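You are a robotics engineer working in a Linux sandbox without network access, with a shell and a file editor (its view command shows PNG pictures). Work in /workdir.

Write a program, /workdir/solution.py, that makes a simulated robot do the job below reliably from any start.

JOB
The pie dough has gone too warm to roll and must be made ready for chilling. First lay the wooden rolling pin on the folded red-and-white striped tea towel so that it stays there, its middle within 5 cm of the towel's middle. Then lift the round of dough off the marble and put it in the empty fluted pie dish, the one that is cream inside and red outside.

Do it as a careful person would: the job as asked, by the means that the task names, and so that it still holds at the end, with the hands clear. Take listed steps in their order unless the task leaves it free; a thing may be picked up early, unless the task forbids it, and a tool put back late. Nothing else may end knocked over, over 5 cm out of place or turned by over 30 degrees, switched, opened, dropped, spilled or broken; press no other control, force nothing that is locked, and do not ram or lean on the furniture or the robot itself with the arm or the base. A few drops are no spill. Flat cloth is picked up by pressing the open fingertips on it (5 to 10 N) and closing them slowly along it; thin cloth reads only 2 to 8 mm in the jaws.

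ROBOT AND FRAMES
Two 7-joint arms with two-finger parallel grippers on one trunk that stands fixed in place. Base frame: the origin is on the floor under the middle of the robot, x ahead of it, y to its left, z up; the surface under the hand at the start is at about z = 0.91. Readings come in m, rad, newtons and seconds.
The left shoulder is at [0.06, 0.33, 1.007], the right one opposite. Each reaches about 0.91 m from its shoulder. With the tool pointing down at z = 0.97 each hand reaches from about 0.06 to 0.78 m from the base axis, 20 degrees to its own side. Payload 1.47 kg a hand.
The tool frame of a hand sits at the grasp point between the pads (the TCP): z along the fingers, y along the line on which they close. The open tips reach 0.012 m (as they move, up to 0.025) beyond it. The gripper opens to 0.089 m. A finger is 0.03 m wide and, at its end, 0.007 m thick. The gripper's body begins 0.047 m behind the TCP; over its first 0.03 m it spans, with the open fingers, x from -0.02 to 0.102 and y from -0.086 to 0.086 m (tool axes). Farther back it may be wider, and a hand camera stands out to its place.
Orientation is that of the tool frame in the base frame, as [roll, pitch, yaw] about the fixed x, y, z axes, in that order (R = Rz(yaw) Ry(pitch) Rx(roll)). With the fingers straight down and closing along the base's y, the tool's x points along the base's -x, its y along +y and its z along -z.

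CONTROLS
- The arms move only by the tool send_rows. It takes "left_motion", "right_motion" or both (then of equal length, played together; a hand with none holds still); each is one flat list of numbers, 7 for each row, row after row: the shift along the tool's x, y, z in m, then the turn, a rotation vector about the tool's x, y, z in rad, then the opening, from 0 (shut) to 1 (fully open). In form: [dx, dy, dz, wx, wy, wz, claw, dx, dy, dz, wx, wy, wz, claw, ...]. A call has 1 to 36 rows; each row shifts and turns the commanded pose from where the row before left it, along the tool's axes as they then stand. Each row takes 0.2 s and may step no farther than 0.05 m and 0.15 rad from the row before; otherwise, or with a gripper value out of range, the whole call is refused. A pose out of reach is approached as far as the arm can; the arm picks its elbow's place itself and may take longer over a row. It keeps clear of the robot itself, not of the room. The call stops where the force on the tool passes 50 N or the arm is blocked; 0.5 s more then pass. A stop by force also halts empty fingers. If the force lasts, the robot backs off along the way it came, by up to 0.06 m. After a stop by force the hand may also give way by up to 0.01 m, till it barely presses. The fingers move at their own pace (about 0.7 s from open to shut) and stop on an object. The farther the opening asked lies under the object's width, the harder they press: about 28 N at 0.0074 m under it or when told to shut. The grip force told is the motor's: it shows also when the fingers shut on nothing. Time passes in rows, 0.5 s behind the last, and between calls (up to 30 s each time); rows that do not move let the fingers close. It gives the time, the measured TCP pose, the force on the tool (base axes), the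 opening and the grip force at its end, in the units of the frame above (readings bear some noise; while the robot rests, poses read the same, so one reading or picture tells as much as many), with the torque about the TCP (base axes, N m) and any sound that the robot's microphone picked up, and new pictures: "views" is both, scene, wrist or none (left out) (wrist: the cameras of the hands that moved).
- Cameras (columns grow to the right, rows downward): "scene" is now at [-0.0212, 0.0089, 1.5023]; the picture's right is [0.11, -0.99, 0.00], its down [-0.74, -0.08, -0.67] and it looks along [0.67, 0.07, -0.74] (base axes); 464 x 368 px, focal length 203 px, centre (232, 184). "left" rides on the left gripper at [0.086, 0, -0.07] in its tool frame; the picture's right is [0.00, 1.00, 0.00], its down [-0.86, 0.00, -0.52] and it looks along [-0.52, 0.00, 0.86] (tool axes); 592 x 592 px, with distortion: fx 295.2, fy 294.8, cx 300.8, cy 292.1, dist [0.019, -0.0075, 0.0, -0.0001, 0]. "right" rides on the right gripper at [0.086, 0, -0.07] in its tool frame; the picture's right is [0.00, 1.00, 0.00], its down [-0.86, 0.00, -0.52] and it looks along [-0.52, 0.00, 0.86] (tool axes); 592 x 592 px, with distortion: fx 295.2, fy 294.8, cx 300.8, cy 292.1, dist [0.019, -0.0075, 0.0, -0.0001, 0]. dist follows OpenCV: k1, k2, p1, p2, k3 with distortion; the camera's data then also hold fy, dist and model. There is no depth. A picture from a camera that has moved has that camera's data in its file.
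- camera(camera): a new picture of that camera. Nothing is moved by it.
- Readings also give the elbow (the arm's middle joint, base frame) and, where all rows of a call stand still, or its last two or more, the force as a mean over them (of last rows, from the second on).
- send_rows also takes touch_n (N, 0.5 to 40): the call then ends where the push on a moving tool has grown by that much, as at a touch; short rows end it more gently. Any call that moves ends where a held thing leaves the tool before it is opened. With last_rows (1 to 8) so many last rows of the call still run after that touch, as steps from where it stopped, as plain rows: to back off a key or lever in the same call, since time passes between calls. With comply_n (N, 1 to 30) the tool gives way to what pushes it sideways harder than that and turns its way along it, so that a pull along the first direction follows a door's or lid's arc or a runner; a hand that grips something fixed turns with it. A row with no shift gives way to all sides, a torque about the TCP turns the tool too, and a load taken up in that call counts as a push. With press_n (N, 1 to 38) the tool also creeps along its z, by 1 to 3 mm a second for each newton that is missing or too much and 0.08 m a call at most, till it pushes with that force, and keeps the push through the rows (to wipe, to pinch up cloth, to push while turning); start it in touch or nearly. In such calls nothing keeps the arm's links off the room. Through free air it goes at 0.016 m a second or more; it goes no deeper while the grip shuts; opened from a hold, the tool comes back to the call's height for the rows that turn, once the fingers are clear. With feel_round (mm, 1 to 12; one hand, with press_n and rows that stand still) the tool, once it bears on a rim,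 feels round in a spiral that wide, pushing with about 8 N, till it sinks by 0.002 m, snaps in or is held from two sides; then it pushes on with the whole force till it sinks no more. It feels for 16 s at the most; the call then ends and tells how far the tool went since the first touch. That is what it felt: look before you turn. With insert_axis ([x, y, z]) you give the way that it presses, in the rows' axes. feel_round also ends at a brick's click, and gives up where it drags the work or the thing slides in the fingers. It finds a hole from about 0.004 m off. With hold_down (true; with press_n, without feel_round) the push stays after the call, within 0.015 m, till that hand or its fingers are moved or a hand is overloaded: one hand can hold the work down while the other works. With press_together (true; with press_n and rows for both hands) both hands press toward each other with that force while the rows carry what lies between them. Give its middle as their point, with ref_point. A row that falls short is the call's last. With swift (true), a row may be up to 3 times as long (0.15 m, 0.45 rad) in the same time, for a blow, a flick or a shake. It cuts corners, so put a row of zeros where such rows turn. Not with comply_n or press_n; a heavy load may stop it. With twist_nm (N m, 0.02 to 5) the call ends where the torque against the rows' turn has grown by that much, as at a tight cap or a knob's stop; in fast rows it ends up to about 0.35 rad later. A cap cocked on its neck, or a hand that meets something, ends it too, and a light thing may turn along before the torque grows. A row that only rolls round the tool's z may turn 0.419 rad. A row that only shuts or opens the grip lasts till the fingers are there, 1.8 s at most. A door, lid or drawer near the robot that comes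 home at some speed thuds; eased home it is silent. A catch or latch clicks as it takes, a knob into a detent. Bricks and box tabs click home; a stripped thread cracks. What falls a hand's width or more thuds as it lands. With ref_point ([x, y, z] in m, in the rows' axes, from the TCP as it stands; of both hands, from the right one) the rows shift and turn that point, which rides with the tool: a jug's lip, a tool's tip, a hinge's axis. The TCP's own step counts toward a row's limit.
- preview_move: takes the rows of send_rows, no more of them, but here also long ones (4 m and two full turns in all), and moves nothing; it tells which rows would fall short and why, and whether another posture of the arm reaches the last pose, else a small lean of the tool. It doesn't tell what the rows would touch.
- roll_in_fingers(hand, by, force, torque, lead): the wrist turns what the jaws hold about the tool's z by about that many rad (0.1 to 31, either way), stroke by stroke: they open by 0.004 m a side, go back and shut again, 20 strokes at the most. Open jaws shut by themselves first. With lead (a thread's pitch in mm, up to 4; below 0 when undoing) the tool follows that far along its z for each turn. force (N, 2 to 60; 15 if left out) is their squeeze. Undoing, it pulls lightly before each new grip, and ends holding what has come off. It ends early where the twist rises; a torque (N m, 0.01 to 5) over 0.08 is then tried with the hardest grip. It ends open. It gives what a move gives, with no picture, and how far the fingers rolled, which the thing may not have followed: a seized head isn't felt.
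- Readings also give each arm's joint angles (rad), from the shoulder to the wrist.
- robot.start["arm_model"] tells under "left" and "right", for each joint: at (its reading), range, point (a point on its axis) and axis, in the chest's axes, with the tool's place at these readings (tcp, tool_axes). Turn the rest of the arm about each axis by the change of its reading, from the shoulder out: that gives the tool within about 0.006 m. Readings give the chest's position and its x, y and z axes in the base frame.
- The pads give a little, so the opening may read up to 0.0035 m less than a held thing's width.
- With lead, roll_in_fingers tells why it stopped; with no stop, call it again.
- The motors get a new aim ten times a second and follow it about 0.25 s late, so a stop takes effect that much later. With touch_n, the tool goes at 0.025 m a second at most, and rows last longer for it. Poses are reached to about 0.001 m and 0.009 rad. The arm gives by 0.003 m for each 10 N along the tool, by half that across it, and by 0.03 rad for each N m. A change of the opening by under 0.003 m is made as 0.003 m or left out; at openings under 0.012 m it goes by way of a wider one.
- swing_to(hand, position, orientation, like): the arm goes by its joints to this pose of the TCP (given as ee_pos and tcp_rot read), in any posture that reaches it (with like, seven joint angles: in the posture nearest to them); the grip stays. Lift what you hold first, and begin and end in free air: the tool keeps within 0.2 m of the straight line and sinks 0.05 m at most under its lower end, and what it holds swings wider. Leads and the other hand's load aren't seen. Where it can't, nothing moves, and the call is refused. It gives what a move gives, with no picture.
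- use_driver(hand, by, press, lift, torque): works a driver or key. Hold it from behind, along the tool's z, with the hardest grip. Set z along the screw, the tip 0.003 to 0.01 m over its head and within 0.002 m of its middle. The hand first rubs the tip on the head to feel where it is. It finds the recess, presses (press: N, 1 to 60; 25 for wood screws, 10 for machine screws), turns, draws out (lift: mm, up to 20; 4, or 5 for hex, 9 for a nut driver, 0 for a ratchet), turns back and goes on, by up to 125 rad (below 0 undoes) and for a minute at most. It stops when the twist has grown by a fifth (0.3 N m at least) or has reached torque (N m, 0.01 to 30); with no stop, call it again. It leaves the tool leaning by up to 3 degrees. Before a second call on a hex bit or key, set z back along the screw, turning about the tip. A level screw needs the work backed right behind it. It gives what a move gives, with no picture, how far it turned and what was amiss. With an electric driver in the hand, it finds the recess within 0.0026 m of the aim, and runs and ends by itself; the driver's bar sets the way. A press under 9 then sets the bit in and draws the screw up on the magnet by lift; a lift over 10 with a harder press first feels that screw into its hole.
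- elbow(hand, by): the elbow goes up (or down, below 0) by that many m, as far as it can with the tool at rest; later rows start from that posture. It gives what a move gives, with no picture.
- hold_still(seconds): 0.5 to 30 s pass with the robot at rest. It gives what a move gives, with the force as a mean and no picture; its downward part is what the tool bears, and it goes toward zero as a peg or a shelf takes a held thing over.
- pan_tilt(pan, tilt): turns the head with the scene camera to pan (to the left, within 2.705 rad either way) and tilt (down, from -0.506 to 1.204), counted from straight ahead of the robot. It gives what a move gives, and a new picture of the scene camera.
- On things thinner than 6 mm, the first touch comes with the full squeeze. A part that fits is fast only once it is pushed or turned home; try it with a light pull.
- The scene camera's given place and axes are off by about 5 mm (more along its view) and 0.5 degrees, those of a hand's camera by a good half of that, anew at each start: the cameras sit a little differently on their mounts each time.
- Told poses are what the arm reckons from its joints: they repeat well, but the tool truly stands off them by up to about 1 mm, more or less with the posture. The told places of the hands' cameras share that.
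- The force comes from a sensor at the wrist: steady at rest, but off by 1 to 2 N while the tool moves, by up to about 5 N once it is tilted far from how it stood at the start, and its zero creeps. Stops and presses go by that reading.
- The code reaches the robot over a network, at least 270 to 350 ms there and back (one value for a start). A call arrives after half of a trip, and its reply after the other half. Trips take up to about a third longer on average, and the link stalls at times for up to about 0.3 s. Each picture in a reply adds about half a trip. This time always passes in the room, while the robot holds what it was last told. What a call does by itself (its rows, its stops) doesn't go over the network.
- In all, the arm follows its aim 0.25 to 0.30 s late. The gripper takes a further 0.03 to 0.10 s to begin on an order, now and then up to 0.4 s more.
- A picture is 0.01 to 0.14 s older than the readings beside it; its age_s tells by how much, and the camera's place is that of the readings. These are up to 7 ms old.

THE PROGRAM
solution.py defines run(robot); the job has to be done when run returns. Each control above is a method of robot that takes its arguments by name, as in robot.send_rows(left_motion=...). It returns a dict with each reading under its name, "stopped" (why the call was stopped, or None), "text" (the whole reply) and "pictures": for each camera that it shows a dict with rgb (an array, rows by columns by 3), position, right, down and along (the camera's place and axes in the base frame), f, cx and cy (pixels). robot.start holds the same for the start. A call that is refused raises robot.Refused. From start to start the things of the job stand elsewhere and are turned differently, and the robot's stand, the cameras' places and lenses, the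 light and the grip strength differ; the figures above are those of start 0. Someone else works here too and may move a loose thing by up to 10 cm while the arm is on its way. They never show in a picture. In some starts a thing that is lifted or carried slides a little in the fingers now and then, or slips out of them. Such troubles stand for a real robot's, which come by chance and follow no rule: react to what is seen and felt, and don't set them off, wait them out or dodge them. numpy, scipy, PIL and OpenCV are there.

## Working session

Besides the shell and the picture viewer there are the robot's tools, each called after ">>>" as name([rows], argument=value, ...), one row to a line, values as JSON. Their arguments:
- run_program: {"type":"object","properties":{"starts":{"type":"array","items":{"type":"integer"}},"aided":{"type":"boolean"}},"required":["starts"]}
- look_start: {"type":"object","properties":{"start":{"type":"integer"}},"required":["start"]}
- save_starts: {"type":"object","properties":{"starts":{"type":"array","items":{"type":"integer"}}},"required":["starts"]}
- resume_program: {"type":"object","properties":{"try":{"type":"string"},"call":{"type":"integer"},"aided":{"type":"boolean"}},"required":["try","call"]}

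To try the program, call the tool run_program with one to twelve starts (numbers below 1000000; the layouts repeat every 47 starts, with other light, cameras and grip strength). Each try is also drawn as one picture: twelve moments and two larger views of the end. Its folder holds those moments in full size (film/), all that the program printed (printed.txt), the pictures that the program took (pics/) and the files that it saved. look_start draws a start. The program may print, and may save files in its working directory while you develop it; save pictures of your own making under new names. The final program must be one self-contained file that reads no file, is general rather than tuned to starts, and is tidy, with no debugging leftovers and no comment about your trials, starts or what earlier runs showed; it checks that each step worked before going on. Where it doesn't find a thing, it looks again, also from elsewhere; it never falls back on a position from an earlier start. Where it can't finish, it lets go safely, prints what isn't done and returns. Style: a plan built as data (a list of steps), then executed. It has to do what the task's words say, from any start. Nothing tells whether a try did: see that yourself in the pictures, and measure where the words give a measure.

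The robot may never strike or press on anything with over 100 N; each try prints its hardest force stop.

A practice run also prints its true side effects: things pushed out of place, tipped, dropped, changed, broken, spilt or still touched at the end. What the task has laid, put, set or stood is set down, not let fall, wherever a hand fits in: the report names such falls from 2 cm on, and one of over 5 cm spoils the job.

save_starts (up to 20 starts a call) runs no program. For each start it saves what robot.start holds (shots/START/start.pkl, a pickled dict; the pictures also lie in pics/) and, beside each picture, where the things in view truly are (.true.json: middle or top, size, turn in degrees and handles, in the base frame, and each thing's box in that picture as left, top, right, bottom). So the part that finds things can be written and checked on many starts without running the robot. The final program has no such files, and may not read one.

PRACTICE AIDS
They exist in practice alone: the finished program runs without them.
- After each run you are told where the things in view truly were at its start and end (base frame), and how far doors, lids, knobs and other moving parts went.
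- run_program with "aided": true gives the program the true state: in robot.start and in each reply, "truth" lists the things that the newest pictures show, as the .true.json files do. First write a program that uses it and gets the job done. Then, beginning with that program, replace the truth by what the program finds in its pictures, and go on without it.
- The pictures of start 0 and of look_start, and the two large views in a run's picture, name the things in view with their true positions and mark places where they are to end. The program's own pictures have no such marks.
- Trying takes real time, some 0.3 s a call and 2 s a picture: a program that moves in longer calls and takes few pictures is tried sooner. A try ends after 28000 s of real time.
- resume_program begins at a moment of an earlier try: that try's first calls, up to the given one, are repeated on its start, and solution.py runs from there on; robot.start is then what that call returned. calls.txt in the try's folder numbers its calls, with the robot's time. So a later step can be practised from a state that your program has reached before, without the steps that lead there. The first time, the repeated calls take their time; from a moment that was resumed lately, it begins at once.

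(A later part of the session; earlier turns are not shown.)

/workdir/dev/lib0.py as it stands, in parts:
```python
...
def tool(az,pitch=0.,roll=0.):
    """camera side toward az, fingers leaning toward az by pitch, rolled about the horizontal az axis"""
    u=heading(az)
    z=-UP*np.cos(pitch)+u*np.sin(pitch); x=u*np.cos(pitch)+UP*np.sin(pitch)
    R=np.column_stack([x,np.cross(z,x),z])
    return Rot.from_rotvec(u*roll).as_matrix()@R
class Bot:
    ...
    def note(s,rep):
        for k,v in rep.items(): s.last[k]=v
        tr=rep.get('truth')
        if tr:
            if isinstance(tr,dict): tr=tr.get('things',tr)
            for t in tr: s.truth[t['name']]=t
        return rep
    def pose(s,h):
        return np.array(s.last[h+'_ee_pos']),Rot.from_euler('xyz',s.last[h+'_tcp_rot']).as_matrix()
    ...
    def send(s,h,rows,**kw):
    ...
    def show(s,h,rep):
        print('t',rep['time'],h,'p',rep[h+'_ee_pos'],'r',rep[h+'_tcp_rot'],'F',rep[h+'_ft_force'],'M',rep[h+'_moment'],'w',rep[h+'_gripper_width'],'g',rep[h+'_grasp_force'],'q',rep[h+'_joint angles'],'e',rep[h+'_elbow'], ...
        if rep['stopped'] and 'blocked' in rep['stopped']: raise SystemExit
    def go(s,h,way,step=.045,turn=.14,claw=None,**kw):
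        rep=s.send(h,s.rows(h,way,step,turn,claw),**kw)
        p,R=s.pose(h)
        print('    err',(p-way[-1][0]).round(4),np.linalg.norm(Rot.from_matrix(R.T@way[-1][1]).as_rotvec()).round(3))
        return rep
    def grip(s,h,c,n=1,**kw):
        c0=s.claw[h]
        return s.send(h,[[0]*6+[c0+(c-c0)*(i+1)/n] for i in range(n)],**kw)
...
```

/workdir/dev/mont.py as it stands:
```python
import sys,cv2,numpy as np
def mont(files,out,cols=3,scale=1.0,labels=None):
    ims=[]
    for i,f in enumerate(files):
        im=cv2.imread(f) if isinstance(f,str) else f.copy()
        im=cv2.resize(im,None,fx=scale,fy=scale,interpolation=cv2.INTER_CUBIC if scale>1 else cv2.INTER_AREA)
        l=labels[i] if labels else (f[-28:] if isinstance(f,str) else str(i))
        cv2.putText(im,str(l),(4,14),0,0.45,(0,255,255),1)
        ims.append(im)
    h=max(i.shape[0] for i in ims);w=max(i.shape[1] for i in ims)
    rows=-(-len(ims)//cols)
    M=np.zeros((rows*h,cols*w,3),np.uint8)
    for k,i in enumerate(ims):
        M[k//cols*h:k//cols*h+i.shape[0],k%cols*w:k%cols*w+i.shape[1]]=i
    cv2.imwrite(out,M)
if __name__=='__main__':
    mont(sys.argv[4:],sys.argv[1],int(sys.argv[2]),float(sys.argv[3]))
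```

View /workdir/dev/m1.png

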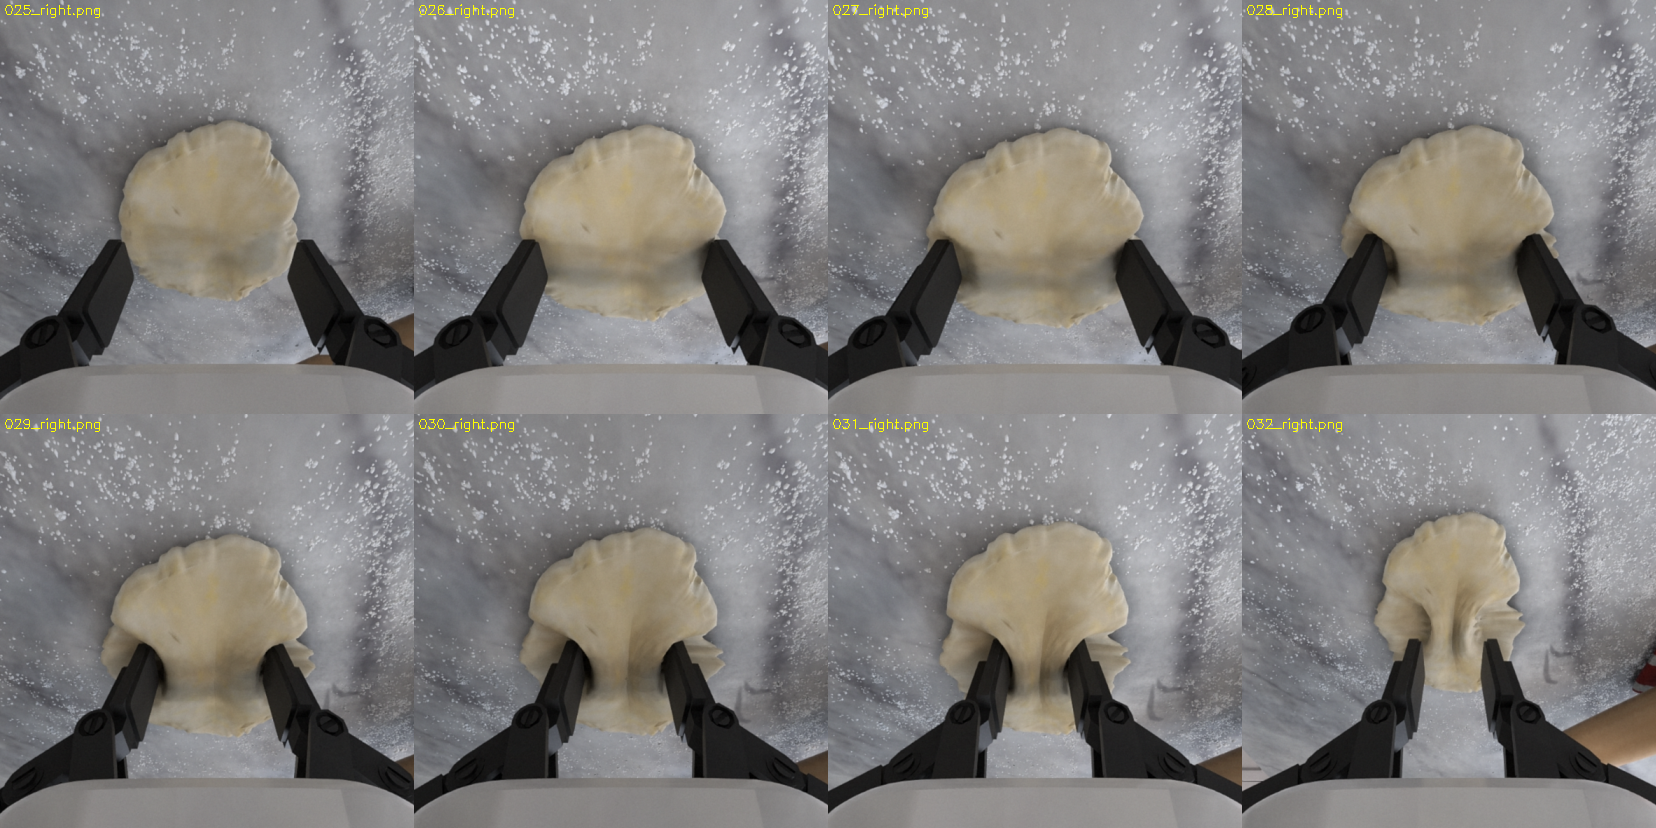

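```bash
cd /workdir && cat >> dev/lib0.py <<'E'
def tip(w): return .012+np.sqrt(.055**2-(w/2-.009)**2)-.042
def dough(b):
    t=b.truth.get('pie dough');print('     dough',t['centre'],t['top_z'],t['corners'])
E
cat dev/lib0.py > solution.py; cat >> solution.py <<'E'
def run(robot):
    b=Bot(robot);D=np.radians;h='right'
    d=np.array([0.562,-0.08,0.918]);G=tool(D(90))
    b.go(h,[(d+[0,0,.03],G)])
    for z in (.919,.915,.912,.910):
        rep=b.go(h,[((d[0],d[1],z+.012),G)],step=.002)
    w0=.0888
    for w1 in (.075,.062,.05):
        ws=np.linspace(w0,w1,5)
        b.send(h,[[0,0,-(tip(c)-tip(a)),0,0,0,c/.0888] for a,c in zip(ws,ws[1:])],views='both')
        w0=w1
        dough(b)
    p,R=b.pose(h)
    b.go(h,[(p+[0,0,.02],R)],step=.004,views='both');dough(b)
    b.go(h,[(p+[0,0,.06],R)],step=.008,views='both');dough(b)
    for i in range(3):
        b.show(h,b.note(robot.hold_still(seconds=2)))
        b.note(robot.camera(camera='scene'))
        dough(b)
E
```

```text
(no output)
```

>>> resume_program(try="004_start15", call=18, aided=true)

```text
start 15: the program ran to its end; ended at 69 s after 16 calls; force stops 0; side effects: none; picture: runs/006_start15/film.png
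truly, at the start (base frame, m): rolling pin middle [0.564, -0.131, 0.942], turned -92.0 degrees; folded tea towel middle [0.819, -0.076, 0.918], turned 89.0 degrees; pie dough middle [0.562, -0.079, 0.918]; pie dish middle [0.485, 0.299, 0.932], turned -87.0 degrees
truly, at the end (base frame, m): rolling pin middle [0.808, -0.074, 0.947], turned -135.0 degrees; folded tea towel middle [0.815, -0.08, 0.918], turned 89.0 degrees; pie dough middle [0.56, -0.081, 0.918]; pie dish middle [0.485, 0.299, 0.932], turned -87.0 degrees; baking unit top drawer middle [0.531, 0.04, 0.744], slid to 0.0 (shut 0.0, open 0.42); pastry strip middle [0.386, 0.696, 0.916]; pastry strip middle [0.433, 0.696, 0.916]; pastry strip middle [0.477, 0.699, 0.916]; pastry strip middle [0.526, 0.696, 0.916]; baking sheet middle [0.55, 0.698, 0.919], turned 0.0 degrees; flour bowl middle [0.73, 0.33, 0.944], turned -90.0 degrees
truly, parts that move: baking unit top drawer slides from 0 (shut) to 420 (open) mm: 0 at the start, 0 to 0 on the way, 0 at the end; baking unit middle drawer slides from 0 (shut) to 420 (open) mm: 0 at the start, 0 to 0 on the way, 0 at the end
.05, -0.01] w 0.064 g 6.4 q [0.527, 0.333, -0.075, 1.709, 0.024, 1.098, -1.127] e [0.188, -0.26, 1.2671] STOP None
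     dough [0.562, -0.079, 0.918] 0.931 [[0.636, -0.078, 0.915], [0.575, -0.009, 0.914], [0.484, -0.07, 0.916], [0.563, -0.15, 0.916]]
t 52.9 right p [0.5625, -0.0794, 0.9357] r [3.138, -0.004, 1.574] F [-0.9, 0.1, 16.3] M [0.01, 0.1, -0.01] w 0.0528 g 7.0 q [0.525, 0.33, -0.073, 1.71, 0.028, 1.1, -1.131] e [0.1871, -0.261, 1.2669] STOP None
     dough [0.562, -0.079, 0.918] 0.933 [[0.635, -0.078, 0.916], [0.575, -0.007, 0.914], [0.482, -0.07, 0.917], [0.563, -0.152, 0.916]]
t 55.9 right p [0.5593, -0.0815, 0.9432] r [-3.131, 0.011, 1.572] F [0.5, -0.2, -0.3] M [0.0, 0.06, -0.01] w 0.0504 g 0.0 q [0.527, 0.325, -0.073, 1.691, 0.019, 1.141, -1.124] e [0.1861, -0.2611, 1.2679] STOP stopped in row 6 (right hand): the held thing left the tool; the commanded pose is now the measured one
    err [-0.0032 -0.0021 -0.0125] 0.021
     dough [0.56, -0.081, 0.918] 0.935 [[0.632, -0.078, 0.917], [0.572, -0.006, 0.917], [0.479, -0.07, 0.916], [0.562, -0.155, 0.916]]
t 58.5 right p [0.5623, -0.0795, 0.996] r [3.135, -0.002, 1.573] F [0.1, -0.4, -0.1] M [0.06, 0.03, -0.01] w 0.0504 g 0.0 q [0.52, 0.29, -0.066, 1.592, 0.017, 1.253, -1.122] e [0.1778, -0.267, 1.2731] STOP None
    err [-0.0002 -0.0001  0.0003] 0.004
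     dough [0.56, -0.081, 0.918] 0.935 [[0.633, -0.078, 0.917], [0.575, -0.007, 0.914], [0.48, -0.07, 0.916], [0.562, -0.155, 0.916]]
t 61.5 right p [0.5624, -0.0796, 0.9958] r [3.135, 0.0, 1.573] F [0.1, -0.4, -0.2] M [0.05, 0.02, -0.01] w 0.0504 g 0.2 q [0.52, 0.29, -0.066, 1.592, 0.017, 1.255, -1.122] e [0.1779, -0.2659, 1.2729] STOP None
     dough [0.56, -0.081, 0.918] 0.935 [[0.633, -0.078, 0.917], [0.575, -0.007, 0.914], [0.48, -0.07, 0.916], [0.562, -0.155, 0.916]]
t 64.9 right p [0.5624, -0.0796, 0.9958] r [3.135, 0.0, 1.573] F [0.2, -0.4, -0.1] M [0.06, 0.03, -0.01] w 0.0504 g 0.1 q [0.52, 0.29, -0.066, 1.592, 0.017, 1.255, -1.122] e [0.1779, -0.2659, 1.2729] STOP None
     dough [0.56, -0.081, 0.918] 0.935 [[0.633, -0.078, 0.917], [0.575, -0.007, 0.914], [0.48, -0.07, 0.916], [0.562, -0.155, 0.916]]
t 68.2 right p [0.5624, -0.0796, 0.9958] r [3.135, 0.0, 1.573] F [0.1, -0.4, -0.2] M [0.05, 0.01, -0.01] w 0.0504 g 0.1 q [0.52, 0.29, -0.066, 1.592, 0.017, 1.255, -1.122] e [0.1779, -0.2659, 1.2729] STOP None
     dough [0.56, -0.081, 0.918] 0.935 [[0.633, -0.078, 0.917], [0.575, -0.007, 0.914], [0.48, -0.07, 0.916], [0.562, -0.155, 0.916]]
```

```bash
cd /workdir && cat > dev/last.sh <<'E'
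#!/bin/bash
# usage: last.sh  -> short print + montage of newest run
R=$(ls -d /workdir/runs/* | tail -1); echo $R
sed -E 's/ r \[[^]]*\]//; s/ q \[[^]]*\]//; s/ e \[[^]]*\]//; s/ STOP None//' $R/printed.txt | grep -v "^    err" | cut -c1-${2:-200} | head -${3:-60}
cd $R/pics; python3 /workdir/dev/mont.py /workdir/dev/m1.png 4 0.7 $(ls *_right.png | tail -n ${1:-4}) $(ls *_scene.png | tail -n 2)
E
chmod +x dev/last.sh; dev/last.sh 6
```

```text
/workdir/runs/006_start15
t 39.0 right p [0.562, -0.0794, 0.9486] F [0.1, 0.2, -0.1] M [-0.04, 0.02, -0.01] w 0.0888 g 0.2
t 41.7 right p [0.5631, -0.0796, 0.9338] F [-0.5, -0.4, 4.7] M [0.01, 0.03, 0.01] w 0.0888 g 0.2
t 43.3 right p [0.5622, -0.08, 0.9302] F [-0.1, -0.2, 8.8] M [0.05, 0.04, 0.01] w 0.0892 g 0.9
t 45.0 right p [0.5628, -0.0793, 0.927] F [-0.8, -0.5, 12.7] M [0.01, 0.05, 0.0] w 0.0904 g 3.1
t 46.5 right p [0.5624, -0.0794, 0.9244] F [0.6, 0.5, 15.9] M [-0.01, 0.07, 0.0] w 0.0913 g 4.7
t 48.2 right p [0.5625, -0.0794, 0.9291] F [-0.4, 0.3, 16.0] M [0.0, 0.03, 0.0] w 0.0788 g 8.7
     dough [0.562, -0.079, 0.918] 0.93 [[0.633, -0.078, 0.915], [0.575, -0.009, 0.914], [0.489, -0.07, 0.915], [0.563, -0.149, 0.916]]
t 51.0 right p [0.5631, -0.0794, 0.9336] F [-0.6, -0.3, 17.0] M [0.08, 0.05, -0.01] w 0.064 g 6.4
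     dough [0.562, -0.079, 0.918] 0.931 [[0.636, -0.078, 0.915], [0.575, -0.009, 0.914], [0.484, -0.07, 0.916], [0.563, -0.15, 0.916]]
t 52.9 right p [0.5625, -0.0794, 0.9357] F [-0.9, 0.1, 16.3] M [0.01, 0.1, -0.01] w 0.0528 g 7.0
     dough [0.562, -0.079, 0.918] 0.933 [[0.635, -0.078, 0.916], [0.575, -0.007, 0.914], [0.482, -0.07, 0.917], [0.563, -0.152, 0.916]]
t 55.9 right p [0.5593, -0.0815, 0.9432] F [0.5, -0.2, -0.3] M [0.0, 0.06, -0.01] w 0.0504 g 0.0 STOP stopped in row 6 (right hand): the held thing left the tool; the commanded pose is now the measure
     dough [0.56, -0.081, 0.918] 0.935 [[0.632, -0.078, 0.917], [0.572, -0.006, 0.917], [0.479, -0.07, 0.916], [0.562, -0.155, 0.916]]
t 58.5 right p [0.5623, -0.0795, 0.996] F [0.1, -0.4, -0.1] M [0.06, 0.03, -0.01] w 0.0504 g 0.0
     dough [0.56, -0.081, 0.918] 0.935 [[0.633, -0.078, 0.917], [0.575, -0.007, 0.914], [0.48, -0.07, 0.916], [0.562, -0.155, 0.916]]
t 61.5 right p [0.5624, -0.0796, 0.9958] F [0.1, -0.4, -0.2] M [0.05, 0.02, -0.01] w 0.0504 g 0.2
     dough [0.56, -0.081, 0.918] 0.935 [[0.633, -0.078, 0.917], [0.575, -0.007, 0.914], [0.48, -0.07, 0.916], [0.562, -0.155, 0.916]]
t 64.9 right p [0.5624, -0.0796, 0.9958] F [0.2, -0.4, -0.1] M [0.06, 0.03, -0.01] w 0.0504 g 0.1
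     dough [0.56, -0.081, 0.918] 0.935 [[0.633, -0.078, 0.917], [0.575, -0.007, 0.914], [0.48, -0.07, 0.916], [0.562, -0.155, 0.916]]
t 68.2 right p [0.5624, -0.0796, 0.9958] F [0.1, -0.4, -0.2] M [0.05, 0.01, -0.01] w 0.0504 g 0.1
     dough [0.56, -0.081, 0.918] 0.935 [[0.633, -0.078, 0.917], [0.575, -0.007, 0.914], [0.48, -0.07, 0.916], [0.562, -0.155, 0.916]]
```

View /workdir/dev/m1.png

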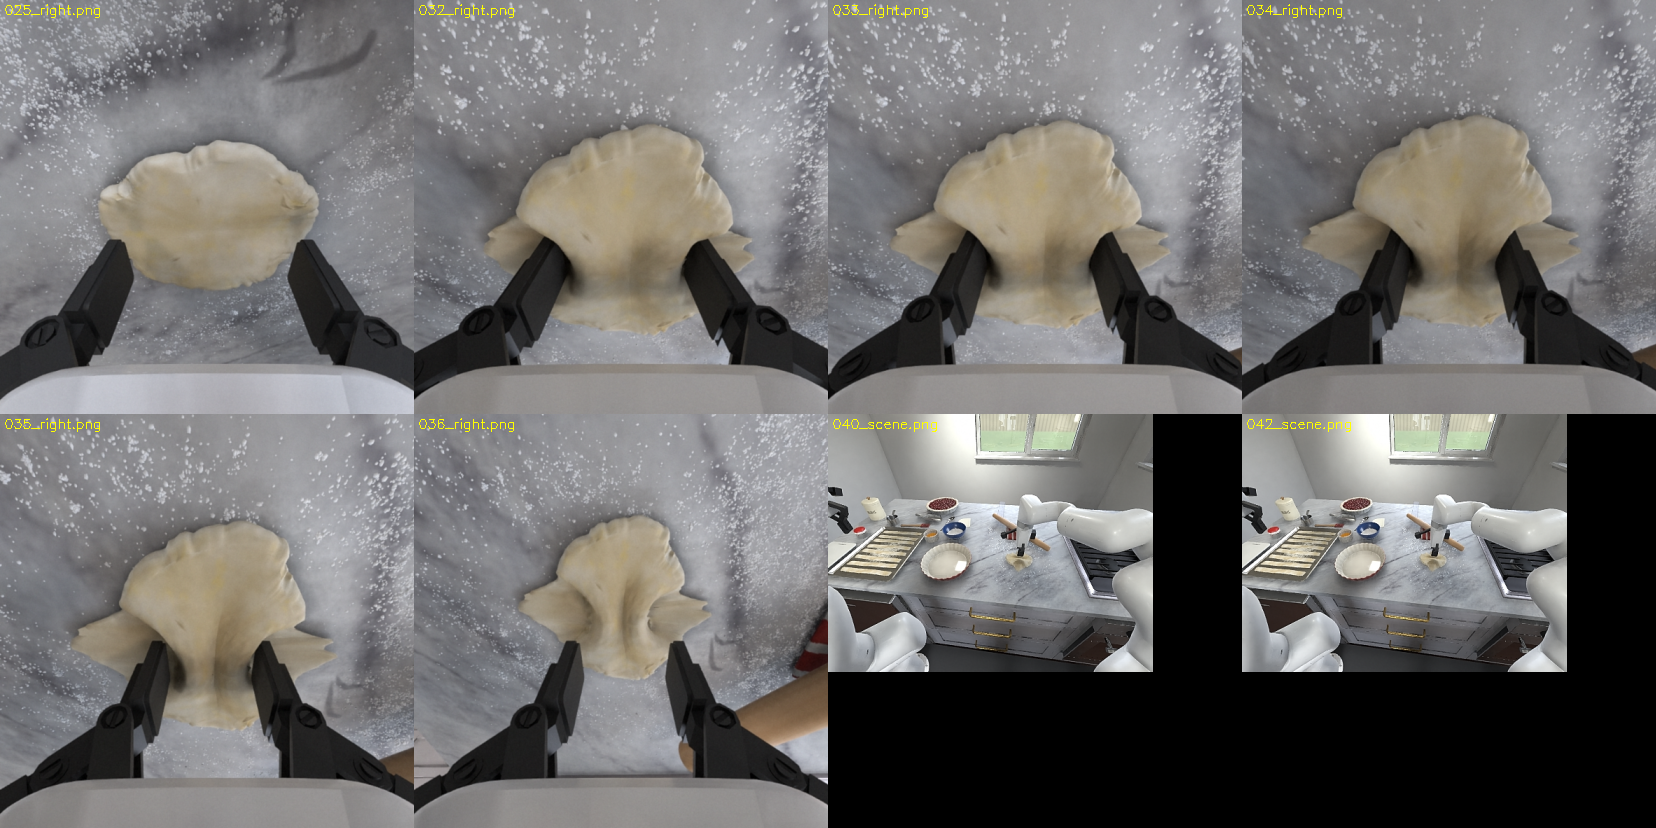

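```bash
cd /workdir && cat dev/lib0.py > solution.py; cat >> solution.py <<'E'
def run(robot):
    b=Bot(robot);D=np.radians;h='right'
    d=np.array([0.562,-0.08,0.918]);G=tool(D(90))
    b.go(h,[(d+[0,0,.03],G)])
    rep=b.go(h,[((d[0],d[1],.934),G)],step=.002)
    rep=b.send(h,[[0]*6+[1.]]*6,press_n=6)
    for c,n in ((.4,14),(.28,4),(.16,4)):
        b.grip(h,c,n=n,press_n=6,views='both');dough(b)
    p,R=b.pose(h)
    b.go(h,[(p+[0,0,.02],R)],step=.004,views='both');dough(b)
    b.go(h,[(p+[0,0,.08],R)],step=.008,views='both');dough(b)
    for i in range(2):
        b.show(h,b.note(robot.hold_still(seconds=2)))
        b.note(robot.camera(camera='scene'))
        dough(b)
E
```

```text
(no output)
```

>>> resume_program(try="004_start15", call=18, aided=true)

```text
start 15: the program ran to its end; ended at 65 s after 12 calls; force stops 0; side effects: dough is still touched; picture: runs/007_start15/film.png
truly, at the start (base frame, m): rolling pin middle [0.564, -0.131, 0.942], turned -92.0 degrees; folded tea towel middle [0.819, -0.076, 0.918], turned 89.0 degrees; pie dough middle [0.562, -0.079, 0.918]; pie dish middle [0.485, 0.299, 0.932], turned -87.0 degrees
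truly, at the end (base frame, m): rolling pin middle [0.808, -0.074, 0.947], turned -135.0 degrees; folded tea towel middle [0.815, -0.08, 0.918], turned 89.0 degrees; pie dough middle [0.562, -0.072, 0.962]; pie dish middle [0.485, 0.299, 0.932], turned -87.0 degrees; baking unit top drawer middle [0.531, 0.04, 0.744], slid to 0.0 (shut 0.0, open 0.42); pastry strip middle [0.386, 0.696, 0.916]; pastry strip middle [0.433, 0.696, 0.916]; pastry strip middle [0.477, 0.699, 0.916]; pastry strip middle [0.526, 0.696, 0.916]; baking sheet middle [0.55, 0.698, 0.919], turned 0.0 degrees; flour bowl middle [0.73, 0.33, 0.944], turned -90.0 degrees
truly, parts that move: baking unit top drawer slides from 0 (shut) to 420 (open) mm: 0 at the start, 0 to 0 on the way, 0 at the end; baking unit middle drawer slides from 0 (shut) to 420 (open) mm: 0 at the start, 0 to 0 on the way, 0 at the end

t 47.5 right p [0.563, -0.0797, 0.9416] r [3.131, -0.009, 1.571] F [0.5, 0.4, 6.9] M [-0.01, 0.01, 0.0] w 0.0372 g 4.8 q [0.527, 0.318, -0.077, 1.71, 0.031, 1.101, -1.131] e [0.184, -0.262, 1.2691] STOP None
     dough [0.563, -0.079, 0.919] 0.933 [[0.593, -0.148, 0.912], [0.592, -0.011, 0.921], [0.529, -0.021, 0.918], [0.524, -0.133, 0.915]]
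t 49.7 right p [0.5631, -0.0797, 0.9419] r [3.138, -0.007, 1.573] F [0.2, 0.5, 6.6] M [-0.02, -0.02, -0.01] w 0.0268 g 5.3 q [0.525, 0.323, -0.075, 1.702, 0.031, 1.112, -1.133] e [0.185, -0.2619, 1.268] STOP None
     dough [0.563, -0.08, 0.919] 0.936 [[0.594, -0.149, 0.912], [0.593, -0.009, 0.92], [0.529, -0.021, 0.918], [0.523, -0.133, 0.915]]
t 52.5 right p [0.563, -0.0796, 0.9425] r [3.131, -0.007, 1.565] F [0.3, -0.2, 6.0] M [0.08, 0.05, 0.0] w 0.0172 g 7.6 q [0.527, 0.319, -0.077, 1.707, 0.03, 1.105, -1.124] e [0.184, -0.262, 1.2689] STOP None
     dough [0.563, -0.079, 0.919] 0.942 [[0.594, -0.008, 0.92], [0.529, -0.021, 0.918], [0.523, -0.132, 0.915], [0.591, -0.153, 0.915]]
t 54.9 right p [0.5621, -0.08, 0.9573] r [3.14, -0.007, 1.566] F [0.3, -0.4, -2.0] M [0.05, 0.03, -0.01] w 0.0156 g 3.9 q [0.524, 0.309, -0.073, 1.674, 0.03, 1.155, -1.124] e [0.1819, -0.264, 1.2701] STOP None
    err [-0.0009 -0.0004 -0.0052] 0.009
     dough [0.563, -0.08, 0.926] 0.959 [[0.591, -0.152, 0.914], [0.594, -0.009, 0.919], [0.532, -0.019, 0.923], [0.534, -0.144, 0.918]]
t 57.9 right p [0.5625, -0.0798, 1.0226] r [3.131, 0.002, 1.565] F [0.2, -0.3, -2.7] M [0.04, 0.04, 0.0] w 0.0152 g 3.2 q [0.522, 0.283, -0.068, 1.525, 0.014, 1.326, -1.112] e [0.1761, -0.267, 1.2741] STOP None
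    err [-0.0005 -0.0002  0.0001] 0.009
     dough [0.562, -0.079, 0.98] 1.024 [[0.591, -0.137, 0.959], [0.591, -0.018, 0.957], [0.531, -0.025, 0.97], [0.532, -0.135, 0.963]]
t 61.0 right p [0.5625, -0.0797, 1.0224] r [3.131, 0.002, 1.565] F [0.2, -0.4, -2.6] M [0.05, 0.04, 0.0] w 0.0152 g 2.0 q [0.522, 0.283, -0.068, 1.525, 0.014, 1.325, -1.112] e [0.1761, -0.267, 1.2741] STOP None
     dough [0.561, -0.079, 0.972] 1.023 [[0.589, -0.129, 0.942], [0.588, -0.026, 0.942], [0.529, -0.031, 0.964], [0.531, -0.128, 0.95]]
t 64.4 right p [0.5626, -0.0796, 1.0226] r [3.131, 0.002, 1.565] F [0.1, -0.3, -2.1] M [0.02, 0.01, 0.0] w 0.0116 g 2.8 q [0.522, 0.284, -0.068, 1.524, 0.012, 1.326, -1.112] e [0.1772, -0.267, 1.274] STOP None
     dough [0.562, -0.072, 0.962] 1.018 [[0.59, -0.112, 0.922], [0.588, -0.021, 0.94], [0.53, -0.026, 0.96], [0.524, -0.105, 0.941]]
```

```bash
cd /workdir && dev/last.sh 6 150
```

```text
/workdir/runs/007_start15
t 39.0 right p [0.562, -0.0794, 0.9486] F [0.1, 0.2, -0.1] M [-0.04, 0.02, -0.01] w 0.0888 g 0.2
t 41.5 right p [0.5625, -0.08, 0.9361] F [-0.4, -0.4, 2.7] M [0.04, 0.02, 0.0] w 0.0888 g 0.2
t 43.6 right p [0.5627, -0.0798, 0.933] F [0.0, -0.1, 4.2] M [0.04, 0.07, -0.01] w 0.0888 g 0.2
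t 47.5 right p [0.563, -0.0797, 0.9416] F [0.5, 0.4, 6.9] M [-0.01, 0.01, 0.0] w 0.0372 g 4.8
     dough [0.563, -0.079, 0.919] 0.933 [[0.593, -0.148, 0.912], [0.592, -0.011, 0.921], [0.529, -0.021, 0.918], [0.524, -0.133, 0.915]]
t 49.7 right p [0.5631, -0.0797, 0.9419] F [0.2, 0.5, 6.6] M [-0.02, -0.02, -0.01] w 0.0268 g 5.3
     dough [0.563, -0.08, 0.919] 0.936 [[0.594, -0.149, 0.912], [0.593, -0.009, 0.92], [0.529, -0.021, 0.918], [0.523, -0.133, 0.915]]
t 52.5 right p [0.563, -0.0796, 0.9425] F [0.3, -0.2, 6.0] M [0.08, 0.05, 0.0] w 0.0172 g 7.6
     dough [0.563, -0.079, 0.919] 0.942 [[0.594, -0.008, 0.92], [0.529, -0.021, 0.918], [0.523, -0.132, 0.915], [0.591, -0.153, 0.915]]
t 54.9 right p [0.5621, -0.08, 0.9573] F [0.3, -0.4, -2.0] M [0.05, 0.03, -0.01] w 0.0156 g 3.9
     dough [0.563, -0.08, 0.926] 0.959 [[0.591, -0.152, 0.914], [0.594, -0.009, 0.919], [0.532, -0.019, 0.923], [0.534, -0.144, 0.918]]
t 57.9 right p [0.5625, -0.0798, 1.0226] F [0.2, -0.3, -2.7] M [0.04, 0.04, 0.0] w 0.0152 g 3.2
     dough [0.562, -0.079, 0.98] 1.024 [[0.591, -0.137, 0.959], [0.591, -0.018, 0.957], [0.531, -0.025, 0.97], [0.532, -0.135, 0.963]]
t 61.0 right p [0.5625, -0.0797, 1.0224] F [0.2, -0.4, -2.6] M [0.05, 0.04, 0.0] w 0.0152 g 2.0
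     dough [0.561, -0.079, 0.972] 1.023 [[0.589, -0.129, 0.942], [0.588, -0.026, 0.942], [0.529, -0.031, 0.964], [0.531, -0.128, 0.95]]
t 64.4 right p [0.5626, -0.0796, 1.0226] F [0.1, -0.3, -2.1] M [0.02, 0.01, 0.0] w 0.0116 g 2.8
     dough [0.562, -0.072, 0.962] 1.018 [[0.59, -0.112, 0.922], [0.588, -0.021, 0.94], [0.53, -0.026, 0.96], [0.524, -0.105, 0.941]]
```

View /workdir/dev/m1.png

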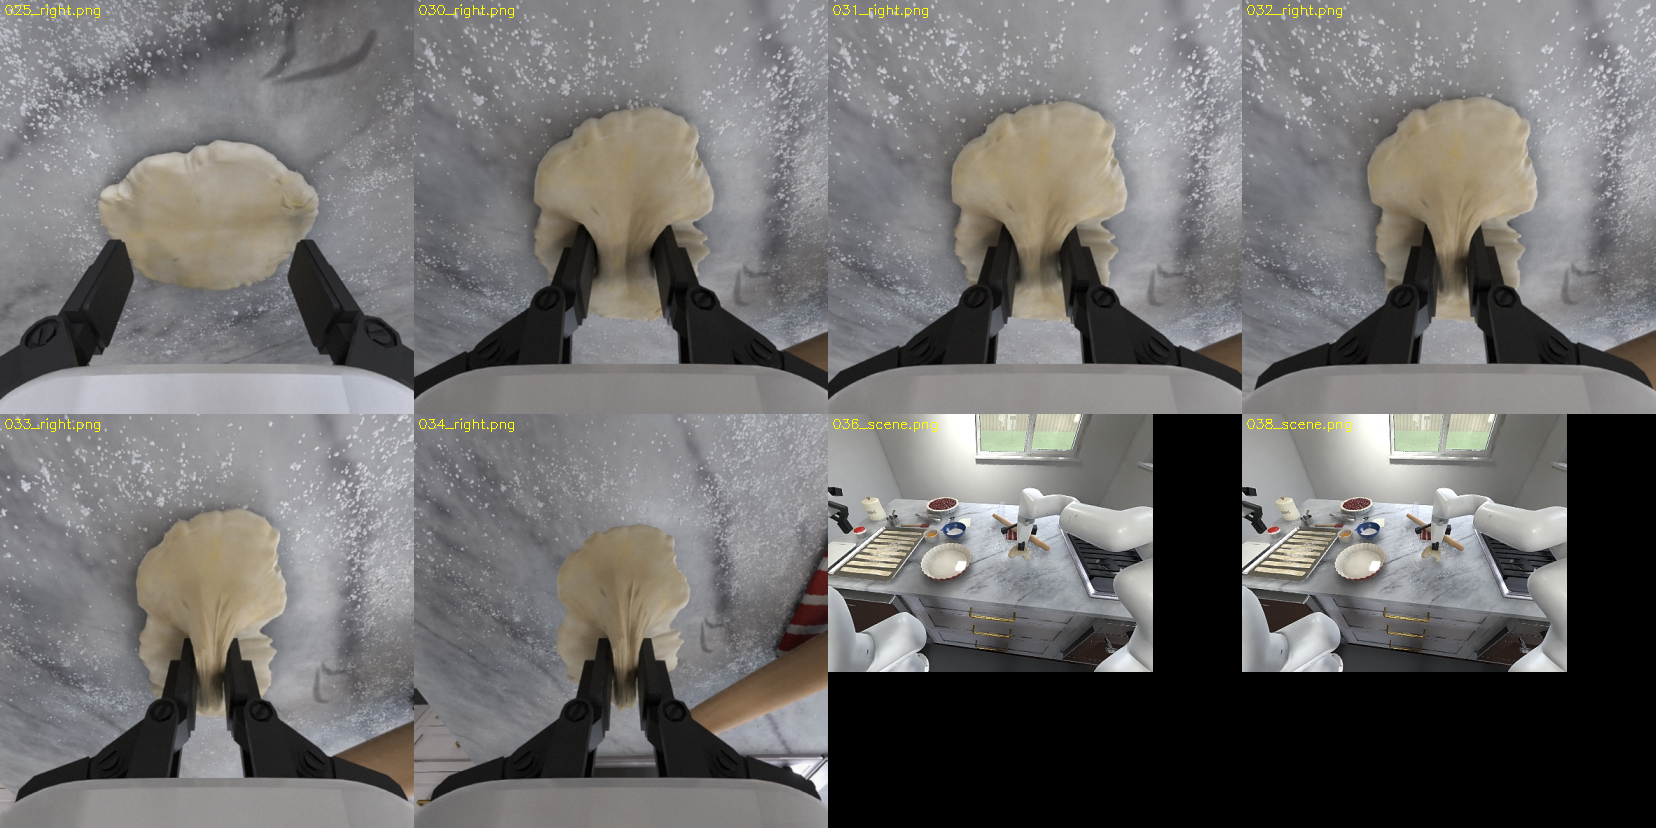

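```bash
cd /workdir && cat dev/lib0.py > solution.py; cat >> solution.py <<'E'
def run(robot):
    b=Bot(robot);D=np.radians;h='right'
    d=np.array([0.562,-0.08,0.918]);G=tool(D(50))
    b.go(h,[(d+[0,0,.03],G)])
    rep=b.go(h,[((d[0],d[1],.932),G)],step=.002)
    rep=b.send(h,[[0]*6+[1.]]*6,press_n=8)
    b.grip(h,.17,n=20,press_n=8,views='both');dough(b)
    p,R=b.pose(h)
    P=tool(D(55),D(22))
    rows=b.rows(h,[(p+[0,0,.015],R),(p+[0,0,.045],R),(p+[0,0.02,.11],R),((.485,.299,1.05),P)],step=.045)
    b.send(h,rows,views='both');dough(b)
    b.go(h,[((.485,.299,.96),P)],step=.025,views='both');dough(b)
    b.grip(h,.5,n=3,views='both');dough(b)
    p,R=b.pose(h)
    b.go(h,[(p+[0,-.02,.12],R)],step=.02,views='both');dough(b)
    b.go(h,[((.45,-.3,1.2),tool(0))],views='both');dough(b)
    b.note(robot.hold_still(seconds=3));b.note(robot.camera(camera='scene'));dough(b)
E
grep -h -o '{"name": "hob grate[^}]*}' shots/11/pics/*.true.json; grep -h -o '{"name": "flour bowl[^}]*}' shots/19/pics/*.true.json
```

```text
{"name": "hob grate", "centre": [0.774, -0.534, 0.931], "size": [0.352, 0.411, 0.038], "yaw": -90.0, "tilt": 0, "foot_top_z": [0.912, 0.95], "box": [-2, 485, 23, 521]}
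{"name": "hob grate", "centre": [0.774, -0.534, 0.931], "size": [0.352, 0.411, 0.038], "yaw": -90.0, "tilt": 0, "foot_top_z": [0.912, 0.95], "box": [182, 337, 453, 510]}
{"name": "hob grate", "centre": [0.774, -0.534, 0.931], "size": [0.352, 0.411, 0.038], "yaw": -90.0, "tilt": 0, "foot_top_z": [0.912, 0.95], "box": [342, 133, 464, 209]}
{"name": "flour bowl", "centre": [0.68, 0.23, 0.944], "size": [0.15, 0.148, 0.068], "yaw": -90.0, "tilt": 0, "foot_top_z": [0.91, 0.978], "box": [325, 370, 423, 451]}
{"name": "flour bowl", "centre": [0.68, 0.23, 0.944], "size": [0.15, 0.148, 0.068], "yaw": -90.0, "tilt": 0, "foot_top_z": [0.91, 0.978], "box": [529, 391, 604, 469]}
{"name": "flour bowl", "centre": [0.68, 0.23, 0.944], "size": [0.15, 0.148, 0.068], "yaw": -90.0, "tilt": 0, "foot_top_z": [0.91, 0.978], "box": [152, 170, 177, 189]}
```

>>> resume_program(try="004_start15", call=18, aided=true)

```text
start 15: the program ran to its end; ended at 67 s after 11 calls; force stops 0; side effects: none; picture: runs/008_start15/film.png
truly, at the start (base frame, m): rolling pin middle [0.564, -0.131, 0.942], turned -92.0 degrees; folded tea towel middle [0.819, -0.076, 0.918], turned 89.0 degrees; pie dough middle [0.562, -0.079, 0.918]; pie dish middle [0.485, 0.299, 0.932], turned -87.0 degrees
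truly, at the end (base frame, m): rolling pin middle [0.808, -0.074, 0.947], turned -135.0 degrees; folded tea towel middle [0.815, -0.08, 0.918], turned 89.0 degrees; pie dough middle [0.467, 0.273, 0.928]; pie dish middle [0.485, 0.299, 0.932], turned -87.0 degrees; pastry strip middle [0.386, 0.696, 0.916]; pastry strip middle [0.433, 0.696, 0.916]; pastry strip middle [0.477, 0.699, 0.916]; pastry strip middle [0.526, 0.696, 0.916]; front left hob knob middle [0.438, -0.628, 0.924], turned to 0.0 degrees (shut 0.0, open 180.0); hob grate middle [0.673, -0.584, 0.931], turned -90.0 degrees; baking sheet middle [0.55, 0.698, 0.919], turned 0.0 degrees
truly, parts that move: baking unit top drawer slides from 0 (shut) to 420 (open) mm: 0 at the start, 0 to 0 on the way, 0 at the end; baking unit middle drawer slides from 0 (shut) to 420 (open) mm: 0 at the start, 0 to 0 on the way, 0 at the end; front left hob knob turns from 0 (shut) to 180 (open) degrees: 0 at the start, 0 to 0 on the way, 0 at the end
 g 0.2 q [0.613, 0.333, -0.175, 1.721, 0.068, 1.087, -0.456] e [0.1839, -0.254, 1.2669] STOP None
t 47.6 right p [0.5626, -0.0797, 0.9414] r [3.136, -0.012, 0.874] F [0.3, -0.2, 8.2] M [0.05, 0.01, 0.01] w 0.0175 g 9.1 q [0.613, 0.319, -0.175, 1.714, 0.061, 1.1, -0.452] e [0.181, -0.256, 1.2691] STOP None
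     dough [0.562, -0.079, 0.919] 0.944 [[0.621, -0.039, 0.921], [0.571, -0.007, 0.917], [0.503, -0.119, 0.918], [0.567, -0.149, 0.913]]
t 51.4 right p [0.4861, 0.2994, 1.0446] r [-3.138, -0.375, 0.955] F [0.6, -0.1, -0.6] M [0.0, 0.03, 0.01] w 0.0148 g 1.5 q [0.974, 0.897, 0.007, 0.614, -0.012, 1.255, 0.024] e [0.2069, -0.113, 1.149] STOP None
     dough [0.49, 0.306, 0.996] 1.048 [[0.544, 0.342, 0.98], [0.495, 0.368, 0.969], [0.436, 0.268, 0.984], [0.505, 0.248, 0.983]]
t 52.8 right p [0.4861, 0.2998, 1.0272] r [-3.138, -0.375, 0.955] F [0.5, -0.5, 0.0] M [0.07, 0.07, 0.02] w 0.0144 g 0.0 q [0.974, 0.852, 0.009, 0.747, -0.012, 1.169, 0.024] e [0.2029, -0.1191, 1.161] STOP stopped in row 1 (right hand): the held thing left the tool; the commanded pose is now the measured one
    err [0.0011 0.0008 0.0672] 0.01
     dough [0.467, 0.273, 0.929] 0.968 [[0.527, 0.313, 0.927], [0.476, 0.346, 0.924], [0.405, 0.237, 0.925], [0.463, 0.202, 0.923]]
t 55.1 right p [0.4861, 0.2998, 1.0267] r [-3.138, -0.373, 0.955] F [0.2, 0.0, 0.1] M [-0.03, 0.04, 0.0] w 0.0445 g 0.0 q [0.974, 0.853, 0.009, 0.744, -0.012, 1.171, 0.024] e [0.2031, -0.1189, 1.1601] STOP None
     dough [0.467, 0.273, 0.928] 0.965 [[0.527, 0.313, 0.927], [0.476, 0.346, 0.924], [0.406, 0.237, 0.925], [0.463, 0.202, 0.923]]
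t 56.9 right p [0.4852, 0.2918, 1.0692] r [-3.136, -0.375, 0.954] F [0.1, -0.5, -0.3] M [0.06, 0.01, 0.0] w 0.0439 g 0.1 q [0.97, 1.016, 0.007, 0.323, -0.009, 1.426, 0.016] e [0.2159, -0.1021, 1.1172] STOP None
    err [-0.0009  0.012  -0.0775] 0.003
     dough [0.467, 0.273, 0.928] 0.965 [[0.527, 0.313, 0.927], [0.476, 0.346, 0.924], [0.406, 0.237, 0.925], [0.463, 0.202, 0.923]]
t 62.2 right p [0.4517, -0.3001, 1.1994] r [3.14, 0.003, 0.0] F [-0.2, -0.3, -0.1] M [0.01, -0.02, 0.0] w 0.0445 g 0.0 q [0.49, -0.204, -0.34, 1.567, -0.07, 1.77, 0.141] e [0.0591, -0.3508, 1.3039] STOP None
    err [ 0.0017 -0.0001 -0.0006] 0.003
     dough [0.467, 0.273, 0.928] 0.965 [[0.527, 0.313, 0.927], [0.476, 0.346, 0.924], [0.406, 0.237, 0.925], [0.463, 0.202, 0.923]]
     dough [0.467, 0.273, 0.928] 0.965 [[0.527, 0.313, 0.927], [0.476, 0.346, 0.924], [0.406, 0.237, 0.925], [0.463, 0.202, 0.923]]
```

```bash
cd /workdir && dev/last.sh 6 150
```

```text
/workdir/runs/008_start15
t 38.0 right p [0.5621, -0.0794, 0.9477] F [0.1, 0.5, 0.1] M [-0.04, 0.02, 0.0] w 0.0888 g 0.2
t 40.5 right p [0.5624, -0.0796, 0.9351] F [-0.1, -0.3, 4.0] M [0.03, 0.01, 0.0] w 0.0888 g 0.4
t 42.5 right p [0.5624, -0.0797, 0.9315] F [-0.1, -0.5, 6.2] M [0.05, 0.01, 0.01] w 0.0892 g 0.2
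t 47.6 right p [0.5626, -0.0797, 0.9414] F [0.3, -0.2, 8.2] M [0.05, 0.01, 0.01] w 0.0175 g 9.1
     dough [0.562, -0.079, 0.919] 0.944 [[0.621, -0.039, 0.921], [0.571, -0.007, 0.917], [0.503, -0.119, 0.918], [0.567, -0.149, 0.913]]
t 51.4 right p [0.4861, 0.2994, 1.0446] F [0.6, -0.1, -0.6] M [0.0, 0.03, 0.01] w 0.0148 g 1.5
     dough [0.49, 0.306, 0.996] 1.048 [[0.544, 0.342, 0.98], [0.495, 0.368, 0.969], [0.436, 0.268, 0.984], [0.505, 0.248, 0.983]]
t 52.8 right p [0.4861, 0.2998, 1.0272] F [0.5, -0.5, 0.0] M [0.07, 0.07, 0.02] w 0.0144 g 0.0 STOP stopped in row 1 (right hand): the held thing left
     dough [0.467, 0.273, 0.929] 0.968 [[0.527, 0.313, 0.927], [0.476, 0.346, 0.924], [0.405, 0.237, 0.925], [0.463, 0.202, 0.923]]
t 55.1 right p [0.4861, 0.2998, 1.0267] F [0.2, 0.0, 0.1] M [-0.03, 0.04, 0.0] w 0.0445 g 0.0
     dough [0.467, 0.273, 0.928] 0.965 [[0.527, 0.313, 0.927], [0.476, 0.346, 0.924], [0.406, 0.237, 0.925], [0.463, 0.202, 0.923]]
t 56.9 right p [0.4852, 0.2918, 1.0692] F [0.1, -0.5, -0.3] M [0.06, 0.01, 0.0] w 0.0439 g 0.1
     dough [0.467, 0.273, 0.928] 0.965 [[0.527, 0.313, 0.927], [0.476, 0.346, 0.924], [0.406, 0.237, 0.925], [0.463, 0.202, 0.923]]
t 62.2 right p [0.4517, -0.3001, 1.1994] F [-0.2, -0.3, -0.1] M [0.01, -0.02, 0.0] w 0.0445 g 0.0
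     dough [0.467, 0.273, 0.928] 0.965 [[0.527, 0.313, 0.927], [0.476, 0.346, 0.924], [0.406, 0.237, 0.925], [0.463, 0.202, 0.923]]
     dough [0.467, 0.273, 0.928] 0.965 [[0.527, 0.313, 0.927], [0.476, 0.346, 0.924], [0.406, 0.237, 0.925], [0.463, 0.202, 0.923]]
```

View /workdir/dev/m1.png

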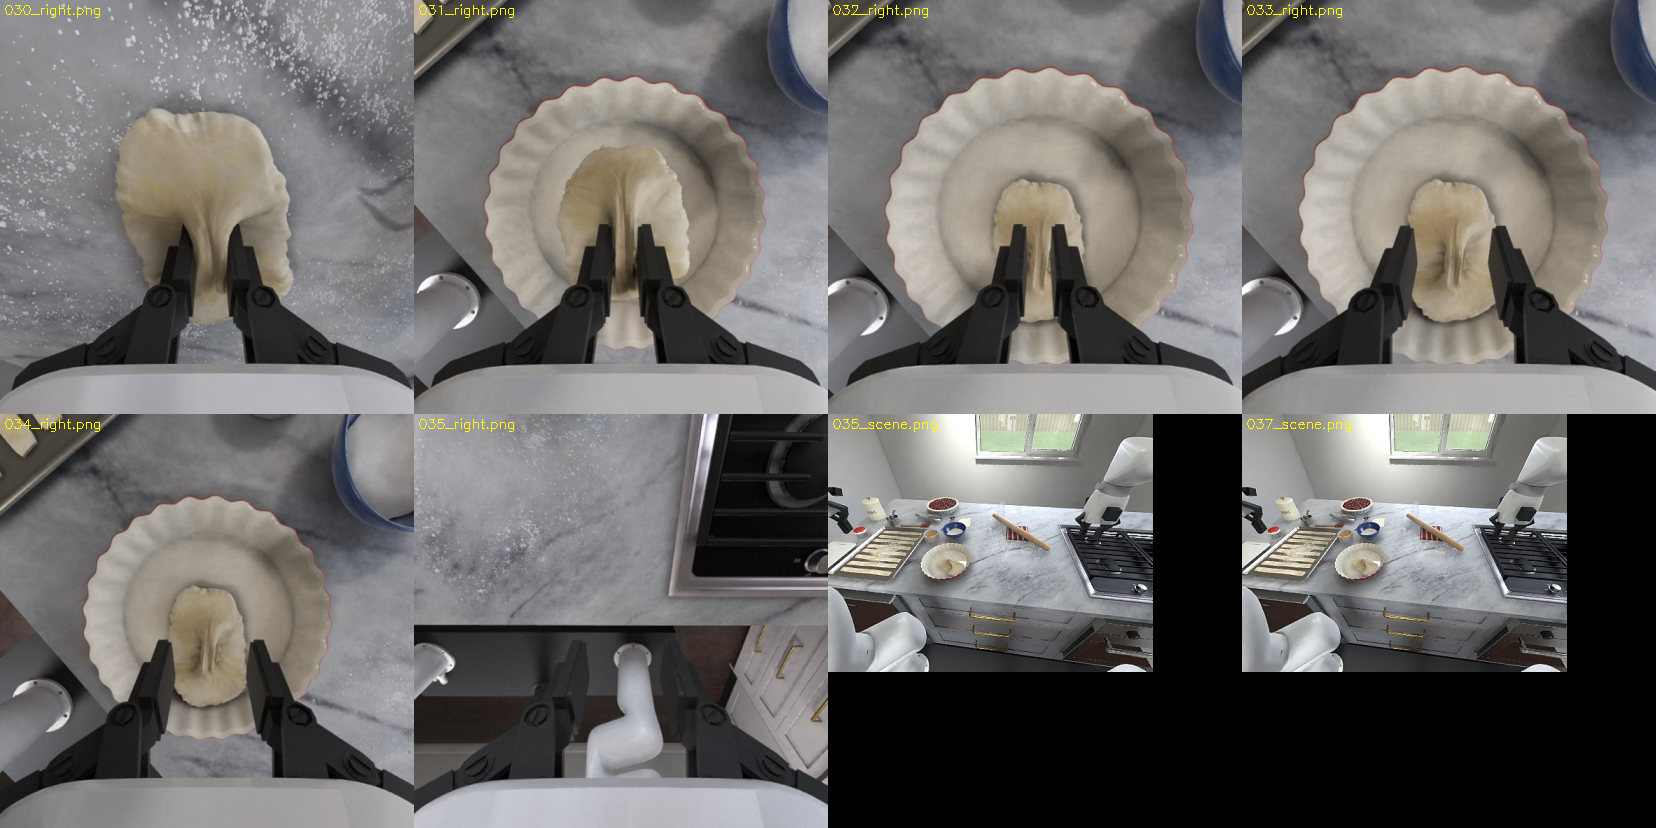

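```bash
cd /workdir && cat dev/lib0.py > solution.py; cat >> solution.py <<'E'
def run(robot):
    b=Bot(robot);D=np.radians;h='right'
    d=np.array([0.562,-0.08,0.918]);G=tool(D(50))
    b.go(h,[(d+[0,0,.03],G)])
    rep=b.go(h,[((d[0],d[1],.932),G)],step=.002)
    rep=b.send(h,[[0]*6+[1.]]*6,press_n=8)
    b.grip(h,.09,n=20,press_n=8,views='wrist');dough(b)
    p,R=b.pose(h)
    P=tool(D(55),D(22))
    rows=b.rows(h,[(p+[0,0,.015],R),(p+[0,0,.045],R),(p+[0,0.02,.11],R),((.485,.299,1.05),P)],step=.045)
    b.send(h,rows,views='wrist');dough(b)
    for i in range(3):
        b.send(h,[[0]*6+[.09]]*2,views='wrist');dough(b)
    b.go(h,[((.485,.299,.96),P)],step=.025,views='wrist');dough(b)
    b.grip(h,.5,n=3,views='wrist');dough(b)
    p,R=b.pose(h)
    b.go(h,[(p-R[:,2]*.1,R)],step=.02,views='both');dough(b)
E
```

```text
(no output)
```

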